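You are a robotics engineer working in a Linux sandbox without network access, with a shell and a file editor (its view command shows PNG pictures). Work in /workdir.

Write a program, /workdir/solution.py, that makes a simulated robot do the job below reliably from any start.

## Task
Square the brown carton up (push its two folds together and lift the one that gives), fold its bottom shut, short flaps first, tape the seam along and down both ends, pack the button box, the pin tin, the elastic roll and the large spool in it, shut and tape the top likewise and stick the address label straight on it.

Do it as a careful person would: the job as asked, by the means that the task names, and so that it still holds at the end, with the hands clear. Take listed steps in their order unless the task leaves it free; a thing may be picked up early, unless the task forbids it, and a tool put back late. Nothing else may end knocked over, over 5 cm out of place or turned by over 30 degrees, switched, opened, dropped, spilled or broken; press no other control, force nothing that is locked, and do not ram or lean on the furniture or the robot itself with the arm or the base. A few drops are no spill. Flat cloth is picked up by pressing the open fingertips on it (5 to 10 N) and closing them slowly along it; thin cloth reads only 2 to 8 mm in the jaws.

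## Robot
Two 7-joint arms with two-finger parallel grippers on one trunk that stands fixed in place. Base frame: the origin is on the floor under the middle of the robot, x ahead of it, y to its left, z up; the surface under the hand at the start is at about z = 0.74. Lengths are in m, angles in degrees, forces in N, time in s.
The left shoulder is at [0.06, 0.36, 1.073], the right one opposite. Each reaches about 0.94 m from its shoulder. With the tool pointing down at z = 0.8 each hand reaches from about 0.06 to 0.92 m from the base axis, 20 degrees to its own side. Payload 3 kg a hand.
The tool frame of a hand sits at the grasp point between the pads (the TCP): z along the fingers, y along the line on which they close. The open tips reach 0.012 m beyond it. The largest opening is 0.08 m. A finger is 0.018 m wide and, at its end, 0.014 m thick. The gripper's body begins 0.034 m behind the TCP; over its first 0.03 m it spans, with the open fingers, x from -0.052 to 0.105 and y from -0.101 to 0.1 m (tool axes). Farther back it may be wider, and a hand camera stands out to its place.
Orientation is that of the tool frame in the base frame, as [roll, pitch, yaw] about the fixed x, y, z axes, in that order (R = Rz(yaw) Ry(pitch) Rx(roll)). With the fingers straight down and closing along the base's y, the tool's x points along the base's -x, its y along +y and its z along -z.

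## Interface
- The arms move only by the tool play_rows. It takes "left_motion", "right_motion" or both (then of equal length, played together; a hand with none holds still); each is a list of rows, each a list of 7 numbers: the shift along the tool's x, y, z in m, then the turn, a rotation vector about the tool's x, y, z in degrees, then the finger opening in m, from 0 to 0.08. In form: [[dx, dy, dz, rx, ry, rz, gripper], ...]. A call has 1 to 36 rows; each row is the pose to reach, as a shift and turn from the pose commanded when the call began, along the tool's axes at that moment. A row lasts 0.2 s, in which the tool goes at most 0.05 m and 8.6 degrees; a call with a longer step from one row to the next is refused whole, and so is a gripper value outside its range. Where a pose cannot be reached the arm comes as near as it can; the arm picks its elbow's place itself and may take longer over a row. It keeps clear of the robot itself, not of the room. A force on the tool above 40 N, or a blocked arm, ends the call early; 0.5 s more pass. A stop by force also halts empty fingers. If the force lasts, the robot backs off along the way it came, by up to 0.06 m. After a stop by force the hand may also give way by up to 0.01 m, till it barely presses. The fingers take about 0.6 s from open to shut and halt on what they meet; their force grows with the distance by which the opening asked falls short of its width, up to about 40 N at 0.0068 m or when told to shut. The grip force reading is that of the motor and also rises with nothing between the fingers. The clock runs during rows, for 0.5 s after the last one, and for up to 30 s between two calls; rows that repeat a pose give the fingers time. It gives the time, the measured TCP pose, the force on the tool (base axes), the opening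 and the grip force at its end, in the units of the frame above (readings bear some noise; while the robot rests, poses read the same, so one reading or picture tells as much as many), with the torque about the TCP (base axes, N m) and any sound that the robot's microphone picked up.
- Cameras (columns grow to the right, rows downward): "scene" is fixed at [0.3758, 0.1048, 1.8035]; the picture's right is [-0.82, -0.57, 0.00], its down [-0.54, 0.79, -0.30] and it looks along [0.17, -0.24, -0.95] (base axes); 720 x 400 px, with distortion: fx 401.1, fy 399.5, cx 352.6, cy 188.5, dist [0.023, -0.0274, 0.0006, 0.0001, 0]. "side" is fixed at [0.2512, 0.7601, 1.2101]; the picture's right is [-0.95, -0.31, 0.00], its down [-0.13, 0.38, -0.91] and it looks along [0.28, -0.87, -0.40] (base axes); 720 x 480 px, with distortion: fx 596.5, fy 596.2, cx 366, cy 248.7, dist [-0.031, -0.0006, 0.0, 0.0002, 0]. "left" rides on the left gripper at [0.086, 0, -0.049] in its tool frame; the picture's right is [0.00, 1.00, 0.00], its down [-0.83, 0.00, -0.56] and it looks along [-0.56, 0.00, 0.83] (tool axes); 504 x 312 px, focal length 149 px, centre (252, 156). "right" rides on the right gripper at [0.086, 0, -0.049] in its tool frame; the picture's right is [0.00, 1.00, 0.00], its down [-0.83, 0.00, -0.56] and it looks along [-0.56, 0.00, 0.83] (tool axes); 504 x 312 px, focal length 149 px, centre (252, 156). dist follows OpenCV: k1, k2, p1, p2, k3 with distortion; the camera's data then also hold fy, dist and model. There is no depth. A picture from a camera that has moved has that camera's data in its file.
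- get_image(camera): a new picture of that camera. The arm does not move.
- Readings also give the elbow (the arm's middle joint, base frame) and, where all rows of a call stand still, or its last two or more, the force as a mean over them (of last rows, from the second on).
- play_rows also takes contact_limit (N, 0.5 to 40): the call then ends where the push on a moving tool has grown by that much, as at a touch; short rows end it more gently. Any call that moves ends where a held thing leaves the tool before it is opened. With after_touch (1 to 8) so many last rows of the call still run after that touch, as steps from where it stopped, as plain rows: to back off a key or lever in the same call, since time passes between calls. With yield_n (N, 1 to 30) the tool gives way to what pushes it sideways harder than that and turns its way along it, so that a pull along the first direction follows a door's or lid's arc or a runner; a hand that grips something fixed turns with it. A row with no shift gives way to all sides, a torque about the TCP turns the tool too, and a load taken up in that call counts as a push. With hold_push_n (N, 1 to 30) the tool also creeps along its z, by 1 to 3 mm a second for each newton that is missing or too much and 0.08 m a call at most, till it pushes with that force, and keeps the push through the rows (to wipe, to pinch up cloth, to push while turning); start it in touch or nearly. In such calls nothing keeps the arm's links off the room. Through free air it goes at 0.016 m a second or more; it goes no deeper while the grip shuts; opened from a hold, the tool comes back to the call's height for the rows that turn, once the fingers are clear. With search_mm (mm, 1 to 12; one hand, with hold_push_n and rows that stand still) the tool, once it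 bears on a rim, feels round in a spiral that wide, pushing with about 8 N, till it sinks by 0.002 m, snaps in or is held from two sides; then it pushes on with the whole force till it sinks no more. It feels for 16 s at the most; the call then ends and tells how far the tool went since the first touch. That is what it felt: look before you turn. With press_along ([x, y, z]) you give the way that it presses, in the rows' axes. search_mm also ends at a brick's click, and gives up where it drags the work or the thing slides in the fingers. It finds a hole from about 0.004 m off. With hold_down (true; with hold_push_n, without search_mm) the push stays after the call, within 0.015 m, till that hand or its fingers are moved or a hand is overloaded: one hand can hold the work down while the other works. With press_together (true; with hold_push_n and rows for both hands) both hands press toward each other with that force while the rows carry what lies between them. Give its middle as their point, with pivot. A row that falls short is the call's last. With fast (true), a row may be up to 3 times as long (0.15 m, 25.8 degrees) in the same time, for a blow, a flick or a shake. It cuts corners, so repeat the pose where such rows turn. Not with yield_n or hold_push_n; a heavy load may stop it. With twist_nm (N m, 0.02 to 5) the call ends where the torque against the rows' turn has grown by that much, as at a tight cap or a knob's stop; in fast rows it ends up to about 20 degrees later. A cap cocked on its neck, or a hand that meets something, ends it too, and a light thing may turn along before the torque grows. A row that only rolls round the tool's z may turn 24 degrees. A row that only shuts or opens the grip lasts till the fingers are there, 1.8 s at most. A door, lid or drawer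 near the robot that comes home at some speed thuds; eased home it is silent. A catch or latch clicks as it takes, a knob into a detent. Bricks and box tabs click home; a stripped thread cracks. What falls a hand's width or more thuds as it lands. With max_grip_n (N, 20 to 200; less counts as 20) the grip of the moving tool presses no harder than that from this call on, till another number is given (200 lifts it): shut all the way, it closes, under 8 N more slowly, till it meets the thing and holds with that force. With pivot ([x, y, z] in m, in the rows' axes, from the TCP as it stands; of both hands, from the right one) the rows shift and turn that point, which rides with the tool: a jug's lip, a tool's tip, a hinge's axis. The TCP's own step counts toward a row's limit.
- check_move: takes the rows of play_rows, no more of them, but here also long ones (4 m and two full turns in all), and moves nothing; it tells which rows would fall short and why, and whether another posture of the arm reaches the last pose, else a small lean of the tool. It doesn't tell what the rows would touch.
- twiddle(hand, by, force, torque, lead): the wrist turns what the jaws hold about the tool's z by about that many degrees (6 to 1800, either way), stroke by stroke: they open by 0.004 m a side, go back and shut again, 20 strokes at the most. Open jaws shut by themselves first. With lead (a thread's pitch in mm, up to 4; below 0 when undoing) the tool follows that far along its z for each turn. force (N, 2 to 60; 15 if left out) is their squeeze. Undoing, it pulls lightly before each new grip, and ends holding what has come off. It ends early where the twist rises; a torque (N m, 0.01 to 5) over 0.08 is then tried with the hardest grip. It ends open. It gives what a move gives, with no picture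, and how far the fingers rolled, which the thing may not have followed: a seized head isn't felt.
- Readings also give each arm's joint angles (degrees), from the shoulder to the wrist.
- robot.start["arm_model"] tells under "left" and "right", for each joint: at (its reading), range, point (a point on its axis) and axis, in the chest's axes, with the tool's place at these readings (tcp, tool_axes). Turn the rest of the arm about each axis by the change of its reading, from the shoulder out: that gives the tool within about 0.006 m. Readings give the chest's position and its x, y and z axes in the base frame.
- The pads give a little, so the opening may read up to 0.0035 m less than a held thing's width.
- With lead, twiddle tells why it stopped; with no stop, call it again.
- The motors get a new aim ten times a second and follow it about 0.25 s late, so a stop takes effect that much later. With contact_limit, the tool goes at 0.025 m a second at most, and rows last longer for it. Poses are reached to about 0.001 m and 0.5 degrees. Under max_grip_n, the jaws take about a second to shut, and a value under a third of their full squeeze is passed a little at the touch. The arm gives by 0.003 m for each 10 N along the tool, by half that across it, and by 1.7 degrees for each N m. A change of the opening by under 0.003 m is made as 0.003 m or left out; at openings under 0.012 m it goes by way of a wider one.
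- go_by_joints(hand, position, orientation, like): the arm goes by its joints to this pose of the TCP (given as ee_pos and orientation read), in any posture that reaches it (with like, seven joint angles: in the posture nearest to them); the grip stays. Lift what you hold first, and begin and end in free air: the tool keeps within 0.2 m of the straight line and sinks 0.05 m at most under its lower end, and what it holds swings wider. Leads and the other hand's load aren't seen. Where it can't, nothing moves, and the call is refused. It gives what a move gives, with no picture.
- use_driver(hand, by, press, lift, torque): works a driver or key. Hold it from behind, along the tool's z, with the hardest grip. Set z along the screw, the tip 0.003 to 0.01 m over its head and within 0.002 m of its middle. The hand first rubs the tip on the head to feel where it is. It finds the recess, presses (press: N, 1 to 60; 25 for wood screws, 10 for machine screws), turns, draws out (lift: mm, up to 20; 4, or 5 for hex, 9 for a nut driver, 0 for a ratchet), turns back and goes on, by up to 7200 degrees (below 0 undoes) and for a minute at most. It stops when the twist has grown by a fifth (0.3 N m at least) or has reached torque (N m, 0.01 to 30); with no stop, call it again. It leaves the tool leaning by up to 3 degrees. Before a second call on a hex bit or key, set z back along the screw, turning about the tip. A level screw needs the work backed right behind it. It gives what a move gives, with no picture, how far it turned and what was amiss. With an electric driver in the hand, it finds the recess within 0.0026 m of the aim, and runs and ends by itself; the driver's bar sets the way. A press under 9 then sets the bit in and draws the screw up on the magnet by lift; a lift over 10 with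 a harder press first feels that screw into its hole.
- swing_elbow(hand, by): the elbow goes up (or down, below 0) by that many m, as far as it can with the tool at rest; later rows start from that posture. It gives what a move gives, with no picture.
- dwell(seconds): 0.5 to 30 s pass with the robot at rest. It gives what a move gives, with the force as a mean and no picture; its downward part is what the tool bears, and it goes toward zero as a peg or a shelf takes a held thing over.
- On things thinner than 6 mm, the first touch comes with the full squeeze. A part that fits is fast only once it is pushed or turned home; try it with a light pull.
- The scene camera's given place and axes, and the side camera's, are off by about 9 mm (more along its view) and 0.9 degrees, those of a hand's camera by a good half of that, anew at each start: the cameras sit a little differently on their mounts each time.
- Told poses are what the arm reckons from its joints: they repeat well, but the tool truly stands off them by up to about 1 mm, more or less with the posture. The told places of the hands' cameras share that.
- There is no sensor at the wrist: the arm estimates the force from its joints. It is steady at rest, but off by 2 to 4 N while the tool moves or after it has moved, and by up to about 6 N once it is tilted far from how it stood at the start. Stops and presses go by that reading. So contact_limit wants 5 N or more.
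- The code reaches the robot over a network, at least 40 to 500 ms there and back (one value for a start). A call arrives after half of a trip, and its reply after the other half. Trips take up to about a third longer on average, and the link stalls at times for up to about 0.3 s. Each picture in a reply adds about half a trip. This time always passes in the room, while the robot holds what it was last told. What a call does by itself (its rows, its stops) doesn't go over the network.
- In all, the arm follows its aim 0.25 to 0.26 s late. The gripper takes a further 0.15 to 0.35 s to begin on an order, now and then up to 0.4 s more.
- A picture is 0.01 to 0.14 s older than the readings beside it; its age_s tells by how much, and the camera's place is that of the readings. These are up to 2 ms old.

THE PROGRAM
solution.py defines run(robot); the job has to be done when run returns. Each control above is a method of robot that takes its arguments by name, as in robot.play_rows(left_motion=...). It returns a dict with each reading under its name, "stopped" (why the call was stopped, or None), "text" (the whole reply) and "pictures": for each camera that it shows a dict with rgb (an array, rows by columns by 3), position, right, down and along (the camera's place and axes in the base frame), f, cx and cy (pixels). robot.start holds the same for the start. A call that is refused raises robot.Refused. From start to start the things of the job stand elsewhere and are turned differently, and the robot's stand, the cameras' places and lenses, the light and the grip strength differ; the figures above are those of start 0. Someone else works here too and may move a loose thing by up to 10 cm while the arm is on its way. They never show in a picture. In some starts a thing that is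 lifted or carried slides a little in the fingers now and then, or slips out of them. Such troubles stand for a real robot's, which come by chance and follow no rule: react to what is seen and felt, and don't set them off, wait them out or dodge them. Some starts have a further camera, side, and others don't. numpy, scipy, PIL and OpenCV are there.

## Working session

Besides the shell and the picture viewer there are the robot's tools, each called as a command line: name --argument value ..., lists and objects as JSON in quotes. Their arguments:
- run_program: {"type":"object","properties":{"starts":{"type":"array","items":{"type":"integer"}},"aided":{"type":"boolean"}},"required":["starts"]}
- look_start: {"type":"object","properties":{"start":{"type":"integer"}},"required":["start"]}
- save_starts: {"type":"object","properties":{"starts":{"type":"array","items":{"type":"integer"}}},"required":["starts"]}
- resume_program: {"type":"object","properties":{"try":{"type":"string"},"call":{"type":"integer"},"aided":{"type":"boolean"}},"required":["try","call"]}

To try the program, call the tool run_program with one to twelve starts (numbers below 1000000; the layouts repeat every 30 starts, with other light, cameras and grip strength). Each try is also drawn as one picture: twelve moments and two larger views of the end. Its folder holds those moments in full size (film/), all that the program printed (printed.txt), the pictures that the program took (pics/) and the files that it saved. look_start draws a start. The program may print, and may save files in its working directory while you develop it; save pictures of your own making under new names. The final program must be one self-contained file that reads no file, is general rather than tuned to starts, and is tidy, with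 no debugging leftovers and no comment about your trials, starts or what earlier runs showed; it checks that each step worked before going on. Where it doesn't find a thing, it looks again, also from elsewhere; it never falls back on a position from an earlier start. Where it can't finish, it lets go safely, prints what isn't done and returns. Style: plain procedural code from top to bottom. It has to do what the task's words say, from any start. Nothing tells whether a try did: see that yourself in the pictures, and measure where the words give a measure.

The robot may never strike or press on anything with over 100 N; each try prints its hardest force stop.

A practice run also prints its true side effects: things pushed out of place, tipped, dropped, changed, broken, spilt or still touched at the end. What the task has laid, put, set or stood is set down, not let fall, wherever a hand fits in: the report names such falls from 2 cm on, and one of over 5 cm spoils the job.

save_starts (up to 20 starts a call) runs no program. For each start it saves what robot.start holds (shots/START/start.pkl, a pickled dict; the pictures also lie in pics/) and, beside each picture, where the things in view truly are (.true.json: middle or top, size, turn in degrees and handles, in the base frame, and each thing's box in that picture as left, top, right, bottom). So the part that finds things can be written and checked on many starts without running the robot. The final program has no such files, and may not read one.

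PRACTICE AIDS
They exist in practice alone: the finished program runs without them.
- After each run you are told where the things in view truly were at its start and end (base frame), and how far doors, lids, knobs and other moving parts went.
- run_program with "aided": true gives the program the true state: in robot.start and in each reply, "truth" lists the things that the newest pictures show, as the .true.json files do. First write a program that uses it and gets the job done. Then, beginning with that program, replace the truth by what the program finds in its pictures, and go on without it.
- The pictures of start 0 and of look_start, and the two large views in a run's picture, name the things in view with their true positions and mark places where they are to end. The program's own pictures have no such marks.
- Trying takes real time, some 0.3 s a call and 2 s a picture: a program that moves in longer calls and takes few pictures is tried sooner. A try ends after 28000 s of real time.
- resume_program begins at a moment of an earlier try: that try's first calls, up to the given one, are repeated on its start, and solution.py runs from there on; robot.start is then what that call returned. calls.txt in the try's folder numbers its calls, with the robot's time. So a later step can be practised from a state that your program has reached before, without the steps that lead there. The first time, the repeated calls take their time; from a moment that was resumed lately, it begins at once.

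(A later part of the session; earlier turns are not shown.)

View /workdir/w/a.png

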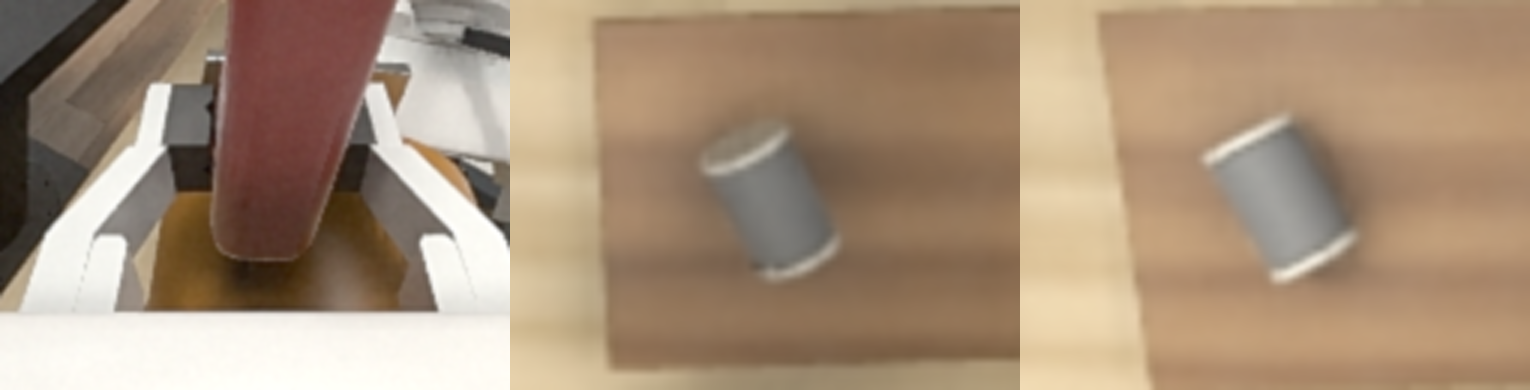

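```bash
cd /workdir; ls; wc -l src/*.py; cat src/10_base.py
```

```text
old
pics
runs
shots
solution.py
src
start0
w
  248 src/10_base.py
  277 src/20_vision.py
  121 src/30_things.py
  187 src/40_finding.py
  213 src/50_carton.py
   96 src/60_tape.py
  130 src/70_pack.py
   66 src/80_label.py
  158 src/90_run.py
 1496 total
"""Set up a flat carton, tape its bottom, pack four notions in it, tape its top and label it."""
import re

import cv2
import numpy as np
from scipy.optimize import least_squares
from scipy.spatial.transform import Rotation

X, Y, Z = np.eye(3)
HANDS = ("left", "right")
SIDE = {"left": 1, "right": -1}

TABLE = 0.74
TIP = 0.012                      # the fingertips reach this far beyond the TCP
HALF_LONG, HALF_SHORT = 0.102, 0.072   # from the carton's middle to the mid-planes of its walls
WALL, FLAP, CARD = 0.101, 0.07, 0.0035
UPRIGHT, BOTTOM_UP = 0.105, 0.172      # the height of the long flaps' hinges, either way up
HOME = (0, 5, 0, 125, 0, 50, 0)          # joint angles with the elbow up and the tool down
ASIDE = np.array([0.42, 0.45, 1.1])      # where the left hand leaves the whole table to the right one

# The robot, its last reply, the poses and openings last commanded, and what has been found so far.
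S = {}


class Trouble(Exception):
    """A step did not work."""


class Lost(Trouble):
    """What a hand held has left its fingers."""


# ---------------------------------------------------------------- geometry

def vec(*values):
    return np.array(values, float)


def unit(v):
    return np.asarray(v, float) / np.linalg.norm(v)


def rot(axis, degrees):
    return Rotation.from_rotvec(unit(axis) * np.radians(degrees)).as_matrix()


def heading(yaw):
    return vec(np.cos(np.radians(yaw)), np.sin(np.radians(yaw)), 0)


def wrap(angle, period=360):
    return (angle + period / 2) % period - period / 2


def at(p, z):
    return vec(p[0], p[1], z)


def frame(z, x):
    z = unit(z)
    x = unit(x - z * (x @ z))
    return np.c_[x, np.cross(z, x), z]


def aim(yaw, slope):
    """The tool pointing towards yaw, slope degrees below the horizon, its camera on top."""
    return rot(Z, yaw) @ rot(Y, slope) @ frame(X, Z)


def down(yaw=0):
    """The tool pointing straight down, its camera looking towards yaw."""
    return rot(Z, yaw) @ frame(-Z, -X)


def angle_between(A, B):
    return np.degrees(Rotation.from_matrix(A.T @ B).magnitude())


def yaw_of(direction):
    return np.degrees(np.arctan2(direction[1], direction[0]))


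def wrist_turn(hand, A, B):
    """The turn about the upright from A to B that stays within the wrist's range; 0 unless both point down."""
    if max(A[2, 2], B[2, 2]) > -0.8:
        return 0.0
    middle = -65 * SIDE[hand]
    return wrap(yaw_of(-B[:, 0]) - middle) - wrap(yaw_of(-A[:, 0]) - middle)


def blend(hand, a, b, share):
    spin = wrist_turn(hand, a[1], b[1])
    rest = Rotation.from_matrix(a[1].T @ rot(Z, -spin) @ b[1]).as_rotvec()
    return a[0] + (b[0] - a[0]) * share, rot(Z, spin * share) @ a[1] @ Rotation.from_rotvec(rest * share).as_matrix()


def fingertips(R, opening):
    """The outer corners of the two fingertips, from the TCP."""
    return np.array([[x, y * (opening / 2 + 0.014), TIP] for x in (0.009, -0.009) for y in (1, -1)]) @ R.T


def lowest_point(R, opening):
    corners = fingertips(R, opening)
    return corners[corners[:, 2] < corners[:, 2].min() + 1e-4].mean(0)


# ---------------------------------------------------------------- moving

def measured(hand):
    reply = S["reply"]
    return (np.array(reply[hand + "_ee_pos"]),
            Rotation.from_euler("xyz", reply[hand + "_orientation"], degrees=True).as_matrix())


def force(hand):
    return np.array(S["reply"][hand + "_force"])


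def width(hand):
    return S["reply"][hand + "_width"]


def place_of(hand):
    return S["pose"][hand][0]


def turn_of(hand):
    return S["pose"][hand][1]


def take_reply(reply):
    S["reply"] = reply
    S["heard"] += " ".join(line for line in reply["text"].split("\n") if line.startswith("heard"))


def plan_rows(paths, step, turn):
    """Cuts the hands' lists of waypoints (position, orientation[, opening]) into rows of equal number."""
    now = {hand: S["pose"][hand] for hand in paths}
    opening = dict(S["opening"])
    rows = {hand: [] for hand in paths}
    for i in range(max(len(path) for path in paths.values())):
        goal, count = {}, 1
        for hand, path in paths.items():
            p, R, *grip = path[min(i, len(path) - 1)]
            goal[hand] = (now[hand][0] if p is None else p, now[hand][1] if R is None else R)
            opening[hand] = grip[0] if grip else opening[hand]
            A, B = now[hand][1], goal[hand][1]
            spin = wrist_turn(hand, A, B)
            count = max(count, np.linalg.norm(goal[hand][0] - now[hand][0]) / step,
                        (abs(spin) + angle_between(rot(Z, spin) @ A, B)) / turn)
        count = int(np.ceil(count - 1e-6))
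        for hand in paths:
            rows[hand] += [blend(hand, now[hand], goal[hand], k / count) + (opening[hand],)
                           for k in range(1, count + 1)]
        now = goal
    return rows


def move(left=None, right=None, step=0.045, turn=8.0, hold=0, may_stop=False, **options):
    """Takes the hands through their waypoints together. Tells whether it was stopped, where it may be."""
    paths = {hand: path if isinstance(path, list) else [path]
             for hand, path in zip(HANDS, (left, right)) if path is not None}
    rows = {hand: r + r[-1:] * hold for hand, r in plan_rows(paths, step, turn).items()}
    total, first = len(next(iter(rows.values()))), 0
    while first < total:
        end = first + 1
        while end < min(total, first + 36) and all(angle_between(turn_of(h), rows[h][end][1]) < 170 for h in rows):
            end += 1
        motions = {}
        for hand in rows:
            p0, R0 = S["pose"][hand]
            motions[hand + "_motion"] = [
                np.r_[R0.T @ (p - p0), np.degrees(Rotation.from_matrix(R0.T @ R).as_rotvec()), grip].tolist()
                for p, R, grip in rows[hand][first:end]]
        take_reply(S["robot"].play_rows(**motions, **options))
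        stopped = S["reply"]["stopped"]
        short = dict(re.findall(r"(left|right) hand out of reach.*?row (\d+)", S["reply"]["text"]))
        end = min([end] + [first + int(row) for row in short.values()])
        for hand in rows:
            p, R, S["opening"][hand] = rows[hand][end - 1]
            if hand in short and not stopped and np.linalg.norm(measured(hand)[0] - p) > 0.012:
                stopped = "a pose is out of reach"
            S["pose"][hand] = measured(hand) if stopped or hand in short else (p, R)
        if stopped and not may_stop:
            raise (Lost if "left the tool" in stopped else Trouble)(stopped)
        if stopped:
            return True
        first = end
    return False


def go(hand, p=None, R=None, opening=None, **options):
    return move(**{hand: (p, R) if opening is None else (p, R, opening)}, **options)


def shift(hand, by, **options):
    return go(hand, place_of(hand) + by, **options)


def both(poses, **options):
    """Moves through a list of {hand: waypoint}."""
    return move(**{hand: [pose[hand] for pose in poses] for hand in HANDS}, **options)


def touch(hand, by, limit=6, step=0.003):
    """Moves until something is felt."""
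    if not shift(hand, by, step=step, contact_limit=limit, may_stop=True):
        raise Trouble(f"the {hand} hand felt nothing where it should have")


def reach(hand, p, R, posture=HOME):
    """Goes through free air by the joints, so that the arm ends near a known posture."""
    orientation = Rotation.from_matrix(R).as_euler("xyz", degrees=True)
    try:
        take_reply(S["robot"].go_by_joints(hand=hand, position=p.tolist(), orientation=orientation.tolist(),
                                           like=list(posture)))
    except S["robot"].Refused:
        go(hand, p, R)
    else:
        S["pose"][hand] = measured(hand)
        if S["reply"]["stopped"]:
            raise (Lost if "left the tool" in S["reply"]["stopped"] else Trouble)(S["reply"]["stopped"])


def within_reach(hand, p):
    """Whether the hand, pointing down, gets to a place over the table."""
    return np.hypot(p[0] - 0.06, p[1] - 0.36 * SIDE[hand]) < 0.79


def put_back(hand):
    """Sets what the hand holds down where it was picked up."""
    p, R = S["picked"][hand]
    move(**{hand: [(p + 0.1 * Z, R), (p + 0.012 * Z, R)]}, step=0.02)
    go(hand, p, R, step=0.003, hold=2)
    del S["picked"][hand]
    go(hand, opening=min(width(hand) + 0.028, 0.08), hold=4, max_grip_n=200)
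    go(hand, p + 0.1 * Z, R, step=0.02)


def wait(seconds):
    take_reply(S["robot"].dwell(seconds=seconds))


def begin(robot):
    S.update(robot=robot, reply=robot.start, heard="", wood={}, picked={}, lifted=False)
    S["mount"] = {hand: np.zeros(6) for hand in HANDS}
    S["pose"] = {hand: measured(hand) for hand in HANDS}
    S["opening"] = {hand: 0.08 for hand in HANDS}
```

```bash
cd /workdir; cat src/20_vision.py src/30_things.py
```

```text
# ---------------------------------------------------------------- seeing

# A view holds maps of how much each pixel looks like an edge of some direction or like some colour.
# A model is an array with a row for each point: its place, the way of its edge, its map and its weight.
EDGE_MAPS = 12
MOUNT, MOUNT_AXES = vec(0.086, 0, -0.049), frame(vec(-0.562, 0, 0.827), Y)
COLOURS = ("card", "wood", "walnut", "red", "orange", "blue", "yellow", "white", "dark")


def camera(view):
    """The true place and axes of the camera that took the view."""
    error = S["mount"][view["hand"]]
    return view["origin"] + view["axes"] @ error[:3], view["axes"] @ Rotation.from_rotvec(error[3:]).as_matrix()


def project(view, points):
    origin, axes = camera(view)
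    q = (points - origin) @ axes
    pixels = view["centre"] + view["focal"] * q[..., :2] / np.maximum(q[..., 2:], 1e-3)
    return pixels.clip(-999, 1999).astype(np.float32)


def sample(image, pixels, outside=0.0):
    flat = pixels.reshape(-1, pixels.shape[-2], 2)
    values = cv2.remap(image, flat, None, cv2.INTER_LINEAR, borderValue=(outside,) * 3)
    return values.reshape(pixels.shape[:-1] + image.shape[2:])


def corners(xs, ys, zs):
    return np.array([[x, y, z] for x in xs for y in ys for z in zs], float)


def free_pixels(view):
    """1 where the hand's own fingers and body do not hide the room."""
    p, R = view["tool"]
    half = view["opening"] / 2
    parts = [corners((-0.03, 0.03), (-0.1, 0.1), (-0.033, -0.06))]
    for side in (1, -1):
        parts.append(np.r_[corners((-0.012, 0.012), (side * (half - 0.002), side * (half + 0.017)), (0.015, -0.01)),
                           corners((-0.014, 0.014), (side * half, side * (half + 0.031)), (-0.035,))])
    free = np.ones(view["rgb"].shape[:2], np.float32)
    for part in parts:
        cv2.fillConvexPoly(free, cv2.convexHull(project(view, p + part @ R.T).astype(np.int32)), 0)
    return free


def tones(rgb):
    """Brightness, redness and yellowness, as logarithms."""
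    red, green, blue = np.moveaxis(np.log(rgb + 4), -1, 0)
    return np.stack([green, red - green, green - blue], -1)


def edge_maps(rgb):
    level = cv2.GaussianBlur(rgb, (0, 0), 4) + 12
    slopes = [cv2.Sobel(rgb, -1, i, 1 - i, scale=1 / 8) / level for i in (1, 0)]
    slopes = [s @ np.float32([[0.3, 2, 0], [0.4, -2, 1.5], [0.3, 0, -1.5]]) for s in slopes]
    angles = np.arange(EDGE_MAPS) * np.pi / EDGE_MAPS
    across = np.array([np.linalg.norm(slopes[1] * np.cos(a) - slopes[0] * np.sin(a), axis=2) for a in angles])
    strength = np.maximum(across - 0.7 * np.roll(across, EDGE_MAPS // 2, 0) - 0.005, 0)
    return strength / (strength + 0.06)


def colour_maps(tone):
    """From -1 to 1 for each of COLOURS; tone is taken relative to the table's."""
    light, red, yellow = np.moveaxis(tone, -1, 0)
    warm = red + yellow
    card = np.minimum.reduce([(warm - 0.085) / 0.09, (0.45 - red) / 0.1, (0.55 - yellow) / 0.1, (light + 1.7) / 0.3])
    wood = np.minimum.reduce([(0.09 - warm) / 0.05, (warm + 0.17) / 0.05, (0.08 - abs(red)) / 0.03, (light + 0.9) / 0.2])
    walnut = np.minimum.reduce([(red - yellow - 0.04) / 0.04, (0.4 - red) / 0.1, (warm + 0.15) / 0.1, (-0.1 - light) / 0.1])
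    maps = [card, wood, walnut,
            np.minimum((red - 0.68) / 0.15, (0.35 - yellow) / 0.15),
            np.minimum.reduce([(yellow - 0.45) / 0.15, (red - 0.16) / 0.08, (0.75 - red) / 0.1]),
            np.minimum((-0.62 - warm) / 0.15, (light + 1.3) / 0.3),
            np.minimum.reduce([(yellow - 0.35) / 0.15, (0.2 - red) / 0.08, (light + 0.8) / 0.2]),
            np.minimum.reduce([(-0.15 - warm) / 0.07, (warm + 0.55) / 0.1, (light + 0.45) / 0.3]),
            (-0.75 - light) / 0.3]
    return np.clip(maps, -1, 1)


def table_tone(view, tone):
    """The table's tone. Its hue is learnt from a hand's first picture, its brightness taken from each."""
    if view["hand"] not in S["wood"]:
        pixels = project(view, corners(np.linspace(0.5, 0.72, 40), np.linspace(-0.7, 0.4, 110), (TABLE,)))
        seen = sample(tone, pixels)[sample(view["free"], pixels) > 0.99]
        seen = seen[seen[:, 0] > np.percentile(seen[:, 0], 75) - 0.35]
        by_warmth = seen[np.argsort(seen[:, 1] + seen[:, 2])]
        S["wood"][view["hand"]] = np.median(by_warmth[len(seen) // 8:len(seen) * 5 // 9], 0)
    wood = S["wood"][view["hand"]]
    alike = tone[(abs(tone - wood) < (0.5, 0.035, 0.05)).all(-1) & (view["free"] > 0), 0]
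    return vec(np.percentile(alike, 80) if len(alike) > 3000 else wood[0], *wood[1:]) - vec(0.05, 0, 0)


def make_view(hand, picture, opening):
    rgb = cv2.GaussianBlur(picture["rgb"].astype(np.float32), (0, 0), 0.6)
    origin, axes = np.array(picture["position"]), np.array([picture[k] for k in ("right", "down", "along")]).T
    view = {"hand": hand, "rgb": rgb, "opening": opening, "origin": origin, "axes": axes,
            "tool": (origin - axes @ MOUNT_AXES.T @ MOUNT, axes @ MOUNT_AXES.T),
            "focal": picture["f"], "centre": vec(picture["cx"], picture["cy"])}
    view["free"] = free_pixels(view)
    tone = tones(cv2.GaussianBlur(rgb, (0, 0), 0.8))
    view["tone"] = (tone - table_tone(view, tone)).astype(np.float32)
    view["maps"] = np.concatenate([edge_maps(rgb), colour_maps(view["tone"])]).astype(np.float32)
    return view


def look(hand):
    picture = S["robot"].get_image(camera=hand)["pictures"][hand]
    return make_view(hand, picture, width(hand))


def edges(*points, closed=False, spacing=0.005):
    """The part of a model that expects an edge along a line through these points."""
    points = np.array(points + points[:1] * closed, float)
    rows = []
        count = max(1, round(np.linalg.norm(b - a) / spacing))
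        rows += [np.r_[a + (b - a) * (k + 0.5) / count, unit(b - a), -1, 1] for k in range(count)]
    return np.array(rows)


def patch(points, colour, weight=1.0):
    """The part of a model that expects a colour at these points, or any other if the weight is below 0."""
    return np.array([np.r_[p, X, EDGE_MAPS + COLOURS.index(colour), weight / len(points)] for p in points])


def rectangle(half_x, half_y, z):
    return corners((half_x, -half_x), (half_y, -half_y), (z,))[[0, 1, 3, 2]]


def circle(radius, z, count=24):
    return np.array([at(radius * heading(360 * k / count), z) for k in range(count)])


def placed(points, pose):
    """Points over the table in a thing's own axes, in the base frame; pose is x, y and yaw."""
    return points @ rot(Z, pose[2]).T + at(pose, TABLE)


def hidden(points, origin, faces):
    """Which points lie behind one of the rectangular faces, seen from origin."""
    covered = np.zeros(len(points), bool)
    rays = points - origin
    for face in faces:
        a, b = face[1] - face[0], face[3] - face[0]
        normal = unit(np.cross(a, b))
        share = (face[0] - origin) @ normal / (rays @ normal + 1e-12)
        hit = origin + share[:, None] * rays - face[0]
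        covered |= ((share > 0) & ((1 - share) * abs(rays @ normal) > 0.001)
                    & (0 < hit @ a) & (hit @ a < a @ a) & (0 < hit @ b) & (hit @ b < b @ b))
    return covered


def in_sight(view, model, pose, faces):
    """The model's rows that its own faces do not hide, with places and ways in the base frame."""
    rows = np.c_[placed(model[:, :3], pose), model[:, 3:6] @ rot(Z, pose[2]).T, model[:, 6:]]
    keep = ~hidden(rows[:, :3], camera(view)[0], [placed(face, pose) for face in faces])
    return rows[keep], keep


def on_maps(view, rows, pixels):
    """What the rows' maps show at these pixels, and how far each pixel is in sight."""
    du, dv = (project(view, rows[:, :3] + 0.002 * rows[:, 3:6]) - project(view, rows[:, :3])).T
    layer = np.where(rows[:, 6] < 0, np.round(np.arctan2(dv, du) / np.pi * EDGE_MAPS) % EDGE_MAPS, rows[:, 6])
    height, breadth = view["free"].shape
    seen = sample(view["free"], pixels)
    stacked = pixels + np.c_[0 * layer, layer * height].astype(np.float32)
    return sample(view["maps"].reshape(-1, breadth), stacked) * seen, seen


def scores(views, thing, pose, shifts=np.zeros((1, 3))):
    """How well a thing, a model with its faces, fits the views at each of the shifts from a pose."""
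    total, weight = 0, 0.05 * (1 + len(views)) * abs(thing[0][:, 7]).sum()
    for view in views:
        rows, _ = in_sight(view, thing[0], pose, thing[1])
        if len(rows):
            values, seen = on_maps(view, rows, project(view, rows[:, :3] + shifts[:, None]))
            total, weight = total + values @ rows[:, 7], weight + seen @ abs(rows[:, 7])
    return total / weight + np.zeros(len(shifts))


def search(views, thing, pose, spans, step, turn):
    """The pose that fits best within spans (in x, y and yaw) of the given one, and its score."""
    xs, ys, turns = (size * np.arange(-round(span / size), round(span / size) + 1)
                     for span, size in zip(spans, (step, step, turn)))
    shifts = corners(xs, ys, (0,))
    table = np.array([scores(views, thing, pose + t * Z, shifts) for t in turns])
    i, j = np.unravel_index(table.argmax(), table.shape)
    return pose + shifts[j] + turns[i] * Z, table[i, j]


def nearest_edges(view, rows, span):
    """For each row the pixel of the best edge within span pixels of it, that edge's normal and its strength."""
    pixels = project(view, rows[:, :3])
    du, dv = (project(view, rows[:, :3] + 0.002 * rows[:, 3:6]) - pixels).T
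    normals = np.c_[-dv, du] / (np.hypot(du, dv)[:, None] + 1e-6)
    offsets = np.arange(-span - 1.5, span + 1.6, 0.25, dtype=np.float32)[:, None]
    values, seen = on_maps(view, rows, pixels + offsets[..., None] * normals)
    best = (values * np.exp(-0.3 * (offsets / span) ** 2) * (abs(offsets) <= span)).argmax(0)
    peak = values[best, np.arange(len(rows))]
    share = np.maximum(values - 0.8 * peak, 0) * (abs(offsets - offsets[best, 0]) <= 1.5) + 1e-9
    offset = (share * offsets).sum(0) / share.sum(0)
    return pixels + offset[:, None] * normals, normals, np.clip(3 * peak - 0.6, 0, 1) * (seen.min(0) > 0.99)


def refine(views, things, poses, pad_views=()):
    """Fits the things' poses to the edges by least squares, and the mounts of the cameras that took pad_views."""
    hands = [view["hand"] for view in pad_views]
    units = np.r_[[0.005, 0.005, 0.005, 0.005, 0.005, 0.005] * len(hands), [0.02, 0.02, 20] * len(things)]
    values = np.r_[[v for hand in hands for v in S["mount"][hand]], np.ravel(poses)] / units
    prior = np.r_[np.zeros(6 * len(hands)), values[6 * len(hands):]]

    def apply(values):
        S["mount"].update(zip(hands, (values * units)[:6 * len(hands)].reshape(-1, 6)))
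        return (values * units)[6 * len(hands):].reshape(-1, 3)

    def residuals(values):
        now = apply(values)
        return np.concatenate([values - prior] + [
            ((project(view, points if i is None else placed(points, now[i])) - pixels) * normals).sum(1) * strength
            for view, i, points, pixels, normals, strength in pairs])

    for span in (3, 2, 1.5):
        pairs = []
        for view in pad_views:
            rows = pad_rows(view)
            rows = rows[rows[:, 6] < 0]
            pairs.append((view, None, rows[:, :3], *nearest_edges(unmasked(view), rows, span)))
        for i, ((model, faces), pose) in enumerate(zip(things, apply(values))):
            model = model[model[:, 6] < 0]
            for view in views:
                rows, keep = in_sight(view, model, pose, faces)
                if len(rows):
                    pairs.append((view, i, model[keep, :3], *nearest_edges(view, rows, span)))
        values = least_squares(residuals, values, loss="soft_l1", f_scale=0.4, diff_step=None, max_nfev=12,
                               jac=lambda v: np.array([(residuals(v + d) - residuals(v - d)) / 0.04
                                                       for d in 0.02 * np.eye(len(v))]).T).x
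    return apply(values)


def fit(views, thing, pose, span, turn):
    """Moves a thing to where it fits best near the given pose. Returns that pose and its score."""
    size = abs(thing[0][:, :2]).max()
    for step in (span / 8, span / 24):
        pose, _ = search(views, thing, pose, (span, span, turn), step, np.degrees(step / size))
        span, turn = 1.5 * step, min(turn, np.degrees(1.5 * step / size))
    pose = refine(views, [thing], [pose])[0]
    return pose, scores(views, thing, pose)[0]


def pad_rows(view):
    """The model of the dark finger pads, in the base frame."""
    parts = []
    for side in (1, -1):
        inner, outer, finger = side * (view["opening"] / 2 + vec(0.0015, 0.0087, 0.0137))
        parts += [edges((0.0088, inner, 0.0076), (0.0088, outer, 0.0076), (0.0088, outer, -0.0065),
                        (-0.0088, outer, -0.0065), (-0.0088, inner, -0.0065), spacing=0.002),
                  edges((0.0088, finger, 0.0076), (0.0088, finger, -0.0025), spacing=0.002),
                  patch(corners((0.007,), np.linspace(inner, outer, 5)[1:-1], (0.005, 0, -0.005)), "dark", 5)]
    model, (p, R) = np.vstack(parts), view["tool"]
    return np.c_[p + model[:, :3] @ R.T, model[:, 3:6] @ R.T, model[:, 6:]]


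def unmasked(view):
    return dict(view, free=np.ones_like(view["free"]))


def find_pads(views):
    """Finds roughly how a hand's camera truly sits, from where its pictures show the finger pads."""
    shifts = corners(*[np.arange(-0.018, 0.0181, 0.0012)] * 3)
    total = 0
    for view in views:
        rows = pad_rows(view)
        pixels = project(view, rows[:, :3] - (shifts @ view["axes"].T)[:, None])
        total += on_maps(unmasked(view), rows, pixels)[0] @ rows[:, 7]
    S["mount"][views[0]["hand"]][:3] += shifts[total.argmax()]
    for view in views:
        view["free"] = free_pixels(view)
# ---------------------------------------------------------------- what the things look like

BOARD, LABEL_HEIGHT = 0.008, 0.075           # over the table
LABEL_LONG, LABEL_SHORT = 0.114, 0.076
HUB = vec(0.035, 0.008, 0)                   # of the gun's roll, from the gun's middle, the roller lying ahead


def grid(half_x, half_y, z, count=4):
    return corners(np.linspace(-half_x, half_x, count), np.linspace(-half_y, half_y, count), (z,))


def rim(half_x, half_y, z, count=5):
    return np.array([p for p in grid(half_x, half_y, z, count) if abs(p[0]) == half_x or abs(p[1]) == half_y])


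def sides(low, high):
    """The faces between two rectangles that lie one over the other."""
    return [np.array([low[k - 1], low[k], high[k], high[k - 1]]) for k in range(4)]


def on_face(face):
    shares = (0.08, 0.36, 0.64, 0.92)
    return np.array([face[0] + a * (face[1] - face[0]) + b * (face[3] - face[0]) for a in shares for b in shares])


def slab(half_x, half_y, z, colour, margin):
    return np.vstack([edges(*rectangle(half_x, half_y, z), closed=True, spacing=(half_x + half_y) / 14),
                      patch(grid(half_x - margin, half_y - margin, z), colour, 30),
                      patch(rim(half_x + margin, half_y + margin, z), colour, -30)])


def block(half_x, half_y, foot, top, colour):
    low, high = rectangle(half_x, half_y, foot), rectangle(half_x, half_y, top)
    model = np.vstack([edges(*high, closed=True), edges(*low, closed=True),
                       patch(grid(half_x - 0.004, half_y - 0.004, top), colour, 40),
                       patch(rim(half_x + 0.005, half_y + 0.005, top), colour, -20),
                       patch(rim(half_x + 0.005, half_y + 0.005, foot), colour, -20)])
    return model, [high] + sides(low, high)


def reel(radius, top):
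    return np.vstack([edges(*circle(radius, top), closed=True), patch(circle(radius - 0.005, top, 12), "white", 15),
                      patch(circle(radius + 0.005, top, 12), "white", -15)]), []


def tape_gun():
    handle, roller = vec(-0.087, -0.0172, 0), vec(0.143, -0.051, 0)
    return np.vstack([edges(*(HUB + circle(0.0355, 0.054)), closed=True),
                      edges(*(handle + rectangle(0.064, 0.0105, 0.037))[[0, 3, 2, 1]], spacing=0.008),
                      patch(HUB + circle(0.028, 0.054, 12), "red", 20),
                      patch(HUB + circle(0.045, 0.054, 12), "orange", 20),
                      patch(handle + grid(0.05, 0.005, 0.037), "red", 20),
                      patch(roller + circle(0.004, 0.054, 4), "dark", 10)]), []


def label_on_feeder():
    feeder = corners(np.linspace(-0.014, 0.066, 4), (0.049, -0.049), (LABEL_HEIGHT,))
    return np.vstack([slab(LABEL_LONG / 2, LABEL_SHORT / 2, LABEL_HEIGHT, "white", 0.005), patch(feeder, "dark", 20)]), []


def table_edge():
    ys = np.linspace(-0.35, 0.35, 20)
    return np.vstack([edges((0, -0.35, 0), (0, 0.35, 0), spacing=0.01), patch(corners((0.01,), ys, (0,)), "wood", 10),
                      patch(corners((-0.01,), ys, (0,)), "wood", -10)]), []


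def flap(height, way, angle):
    """The face of the flap on the side way of a standing carton, turned in by angle."""
    half = vec(HALF_LONG, HALF_SHORT, 0)
    hinge, side = way * half + (height - 0.004 * abs(way[0])) * Z, np.cross(Z, way) * (half - 0.0055)
    out = FLAP * rot(side, -angle) @ Z
    return np.array([hinge - side, hinge + side, hinge + side + out, hinge - side + out])


def carton(height, long, short):
    """The standing carton, its long and short flaps turned in by these angles."""
    half = HALF_LONG + CARD / 2, HALF_SHORT + CARD / 2
    low, high = rectangle(*half, 0), rectangle(*half, height - 0.004)
    walls = sides(low, high)
    flaps = [flap(height, side * way, angle) for way, angle in ((Y, long), (X, short)) for side in (1, -1)]
    parts = [edges(*low, closed=True), patch(rim(half[0] + 0.008, half[1] + 0.008, 0, 7), "card", -60),
             patch(np.vstack([on_face(wall) for wall in walls]), "card", 80)]
    parts += [edges(a, b) for a, b in zip(low, high)]
    if long == 90:
        top = height + CARD / 2
        parts += [edges(*rectangle(HALF_LONG - 0.0055, HALF_SHORT, top), closed=True),
                  edges((0.02 - HALF_LONG, 0, top), (HALF_LONG - 0.01, 0, top)),
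                  patch(grid(HALF_LONG - 0.008, HALF_SHORT - 0.008, top), "card", 40)]
    return np.vstack(parts), walls + flaps


def tube(angle):
    """The opened carton lying on a long wall, its open ends ahead and behind, its short walls raised by angle."""
    length, breadth = WALL / 2 + FLAP, HALF_LONG + CARD / 2
    up = rot(X, -angle) @ -Y * (2 * HALF_SHORT + CARD)
    low = rectangle(length, breadth, 0) - up * Y / 2
    high = low + up
    faces = [high, low[[0, 3, 3, 0]] + np.outer((0, 0, 1, 1), up), low[[1, 2, 2, 1]] + np.outer((0, 0, 1, 1), up)]
    parts = [edges(*low, closed=True), edges(*high, closed=True)] + [edges(a, b) for a, b in zip(low, high)]
    parts += [patch(np.vstack([on_face(face) for face in faces]), "card", 100),
              patch(rim(length + 0.01, breadth + 0.01, 0, 7) - up * Y / 2, "card", -60)]
    return np.vstack(parts), faces


THINGS = {"flat carton": (slab(WALL / 2 + FLAP, 0.17, 0.008, "card", 0.008), []),
          "tape gun": tape_gun(),
          "label": label_on_feeder(),
          "board": (slab(0.1, 0.085, BOARD, "walnut", 0.007), []),
          "button box": block(0.035, 0.024, BOARD, BOARD + 0.024, "blue"),
          "pin tin": block(0.03, 0.022, BOARD, BOARD + 0.02, "yellow"),
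          "elastic roll": reel(0.027, BOARD + 0.024),
          "large spool": reel(0.02, BOARD + 0.056)}


def find(views, thing, pose, spans):
    """Searches widely by colour alone, then fits the edges. Returns the pose and its score."""
    model, faces = thing
    size = abs(model[:, :2]).max()
    step = 0.004 + size / 20
    pose, _ = search(views, (model[model[:, 6] >= 0], faces), pose, spans, step, np.degrees(step / size))
    return fit(views, thing, pose, 3 * step, min(spans[2], np.degrees(2 * step / size)))
```

```bash
cd /workdir; cat src/40_finding.py
```

```text
# ---------------------------------------------------------------- finding

ITEMS = ("button box", "pin tin", "elastic roll", "large spool")
ROUND = ITEMS[2:]
GOOD = 0.35                      # a thing counts as found from this score on

# Where each thing is searched for at first: a pose, and the spans in x, y and yaw around it.
AREAS = {"flat carton": (vec(0.6, -0.2, 15), (0.22, 0.25, 90)), "tape gun": (vec(0.6, -0.5, 0), (0.22, 0.2, 60)),
         "label": (vec(0.7, 0.07, 0), (0.22, 0.22, 60)), "board": (vec(0.55, 0.12, 0), (0.2, 0.24, 90))}


def look_from(left, right):
    move(left=left, right=right)
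    return [look(hand) for hand in HANDS]


def overview(x, y):
    """Pictures from both hands, the cameras pointing straight down on either side of a place."""
    return look_from(*[(vec(x, y + 0.2 * side, 1.05), rot(Y, 33) @ down(0), 0.08) for side in (1, -1)])


def spans_of(name, distance, turn):
    return distance, distance, 0 if name in ROUND else turn


def survey():
    """Finds the table's edge and all things, and with them how the hands' cameras truly sit."""
    views = look_from((vec(0.42, 0.15, 1.1), down(0)), (vec(0.42, -0.35, 1.1), down(0)))
    views += overview(0.62, -0.12) + overview(0.52, 0)
    for hand in HANDS:
        find_pads([view for view in views if view["hand"] == hand])
    S["edge"] = search(views, table_edge(), vec(0.4, -0.15, 0), (0.16, 0, 0), 0.002, 1)[0][0]
    elsewhere = [(0.62, 0.08), (0.58, -0.24)]
    for name, thing in THINGS.items():
        pose, spans = AREAS.get(name) or (S["board"], spans_of(name, 0.13, 90))
        S[name], score = find(views, thing, pose, spans)
        while score < GOOD and elsewhere:
            views += overview(*elsewhere.pop(0))
            S[name], score = find(views, thing, pose, spans)
        if score < GOOD:
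            raise Trouble(f"the {name} is not to be seen")
    views += look_from((at(S["board"], 0.98), down(-90)), gun_rest_pose(0.2))
    views += look_from((at(S["board"], 1.0), down(0)), (at(S["flat carton"] - 0.08 * Y, 0.98), down(90)))
    hub = edges(*circle(0.0355, 0.054), closed=True), []
    names = [name for name in THINGS if name != "tape gun"]
    poses = refine(views, [THINGS[name] for name in names] + [hub],
                   [S[name] for name in names] + [at(placed(HUB, S["tape gun"]), 0)], views[:2])
    S.update(zip(names, poses))
    S["carton"] = S["flat carton"]


def plan_places():
    """Chooses where the carton lies, is turned over, packed and taped, between the gun and the things on the left."""
    edge, right = S["edge"], placed(HUB, S["tape gun"])[1] + 0.055
    things = np.r_[placed(rim(0.1, 0.085, 0, 9), S["board"]), placed(rim(0.075, 0.059, 0, 9) + 0.013 * X, S["label"])]

    def left(x):
        return things[things[:, 0] < x + 0.16, 1].min(initial=0.2)

    def place(x, room_right, room_left, wish=-0.2):
        low, high = right + room_right, left(x) - room_left
        return vec(x, np.clip(wish, low, high) if low <= high else (low + high) / 2, 0)

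    S["flat spot"] = place(edge + 0.105, 0.2, 0.215)
    if abs(S["large spool"][0] - S["flat spot"][0]) < 0.055:
        S["flat spot"][1] = min(S["flat spot"][1], S["large spool"][1] - 0.328)
    S["left limit"] = left(edge + 0.105)
    S["spot"] = place(max(edge + 0.115, 0.46), 0.215, 0.205)
    S["pack spot"] = place(max(edge + 0.09, 0.46), 0.15, 0.19, -0.16)
    S["tape spot"] = place(0.58 + 0.45 * (edge - 0.395), 0.13, 0.15)


def rest_pose(hand):
    """Clear of the carton, with the camera turned to it."""
    x, y, _ = S["carton"]
    return vec(np.clip(x - 0.04, 0.42, 0.56), y + SIDE[hand] * 0.34, 1.08), rot(X, -SIDE[hand] * 20) @ down(0)


def rest(*hands):
    hands = [hand for hand in hands if np.linalg.norm(place_of(hand) - rest_pose(hand)[0]) > 0.04
             or angle_between(turn_of(hand), rest_pose(hand)[1]) > 5]
    if hands:
        move(**{hand: [(at(place_of(hand), max(place_of(hand)[2], 1.05)), None), (rest_pose(hand)[0], None, 0.08)]
                for hand in hands}, may_stop=True)
    for hand in hands:
        reach(hand, *rest_pose(hand))


def spot_carton(views, thing, span=0.024):
    """The carton's pose and score: near where it should be, else anywhere around."""
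    near = fit(views, thing, S["carton"], span, 8)
    if near[1] > GOOD + 0.12:
        return near
    far = find(views, thing, S["carton"], (0.14, 0.14, 45))
    return far if far[1] > near[1] + 0.05 else near


def see_carton(thing):
    """Updates the carton's pose from both cameras, the hands standing back. Returns the views."""
    rest(*HANDS)
    views = [look(hand) for hand in HANDS]
    pose, score = spot_carton(views, thing)
    if score < GOOD:
        views = look_from(*[(place_of(hand) + vec(-0.08, -0.08 * SIDE[hand], 0.05), None) for hand in HANDS])
        pose, score = spot_carton(views, thing)
    if score < GOOD:
        raise Trouble("the carton does not look as it should")
    S["carton"] = pose
    return views


def see_tube():
    """Updates the pose of the carton that lies on a long wall, and returns how far its short walls have risen."""
    rest(*HANDS)
    views = [look(hand) for hand in HANDS]
    for angles in ((85,), (0, 16, 28, 42, 60)):
        (pose, score), angle = max(((spot_carton(views, tube(a)), a) for a in angles), key=lambda found: found[0][1])
        if score > GOOD:
            S["carton"] = pose
            return angle
    raise Trouble("the carton does not look as it should")


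def flap_angles(views, height, long, short, pair):
    """How far the long (pair is Y) or short (X) flaps are turned in, judged by their free edges."""
    faces, found = carton(height, long, short)[1], []
    for way in (pair, -pair):
        others = [face for face in faces if not np.allclose(face[0], flap(height, way, 0)[0])]
        angles = np.arange(-110, 120, 2)
        fits = [scores(views, (edges(*face[[1, 2, 3, 0]]), others + [face]), S["carton"])[0]
                for face in (flap(height, way, angle) for angle in angles)]
        found.append(angles[np.argmax(fits)])
    return np.array(found)


def relative(points, pose):
    """The inverse of placed."""
    return (points - at(pose, TABLE)) @ rot(Z, pose[2])


def sunk(name):
    """How far an item stands below the board's top, which it may have left."""
    off_board = (abs(relative(at(S[name], 0), S["board"])[:2]) > (0.1, 0.085)).any()
    return BOARD * (name in ITEMS and off_board)


def as_it_lies(name):
    model, faces = THINGS[name]
    return np.c_[model[:, :3] - sunk(name) * Z, model[:, 3:]], [face - sunk(name) * Z for face in faces]


def look_around(hand, name):
    """Searches for a thing that is not where it was, from high over several places."""
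    middle, views = at(vec(S["edge"] + 0.2, S[name][1]), S[name][2]), []
    go(hand, at(place_of(hand), max(place_of(hand)[2], 1.0)), opening=0.08, may_stop=True)
    for back, aside in ((0.1, 0), (0.03, 0.14), (0.06, -0.12)):
        go(hand, vec(middle[0] - back, middle[1] + aside * SIDE[hand], 1.06), rot(Y, 18) @ down(0), may_stop=True)
        views.append(look(hand))
        if len(views) > 1:
            pose, score = find(views, THINGS[name], middle, spans_of(name, 0.3, 180))
            if score > GOOD + 0.08:
                S[name] = at(pose, wrap(pose[2]))
                return
    raise Trouble(f"the {name} is not to be seen")


def still_there(eye, name):
    """Looks at a thing again and updates its pose. Tells whether it lies about where it did."""
    before = S[name]
    pose, score = fit([look(eye)], as_it_lies(name), before, 0.016, spans_of(name, 0, 9)[2])
    if score < GOOD - 0.07:
        return False
    S[name] = at(pose, before[2]) if name in ROUND else pose
    return np.hypot(*(S[name] - before)[:2]) < 0.012 and abs(S[name][2] - before[2]) < 7


def close_in(hand, name, viewpoint, rises, eye=None):
    """Comes down on a thing, looking at each of the rises, and starts anew wherever it is not as expected."""
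    for _ in range(4):
        reach(hand, *viewpoint(rises[0]))
        for rise in rises:
            if go(hand, *viewpoint(rise), 0.08, step=0.03, may_stop=True) or not still_there(eye or hand, name):
                break
        else:
            return
        look_around(hand, name)
    raise Trouble(f"the {name} does not stay where it is seen")
```

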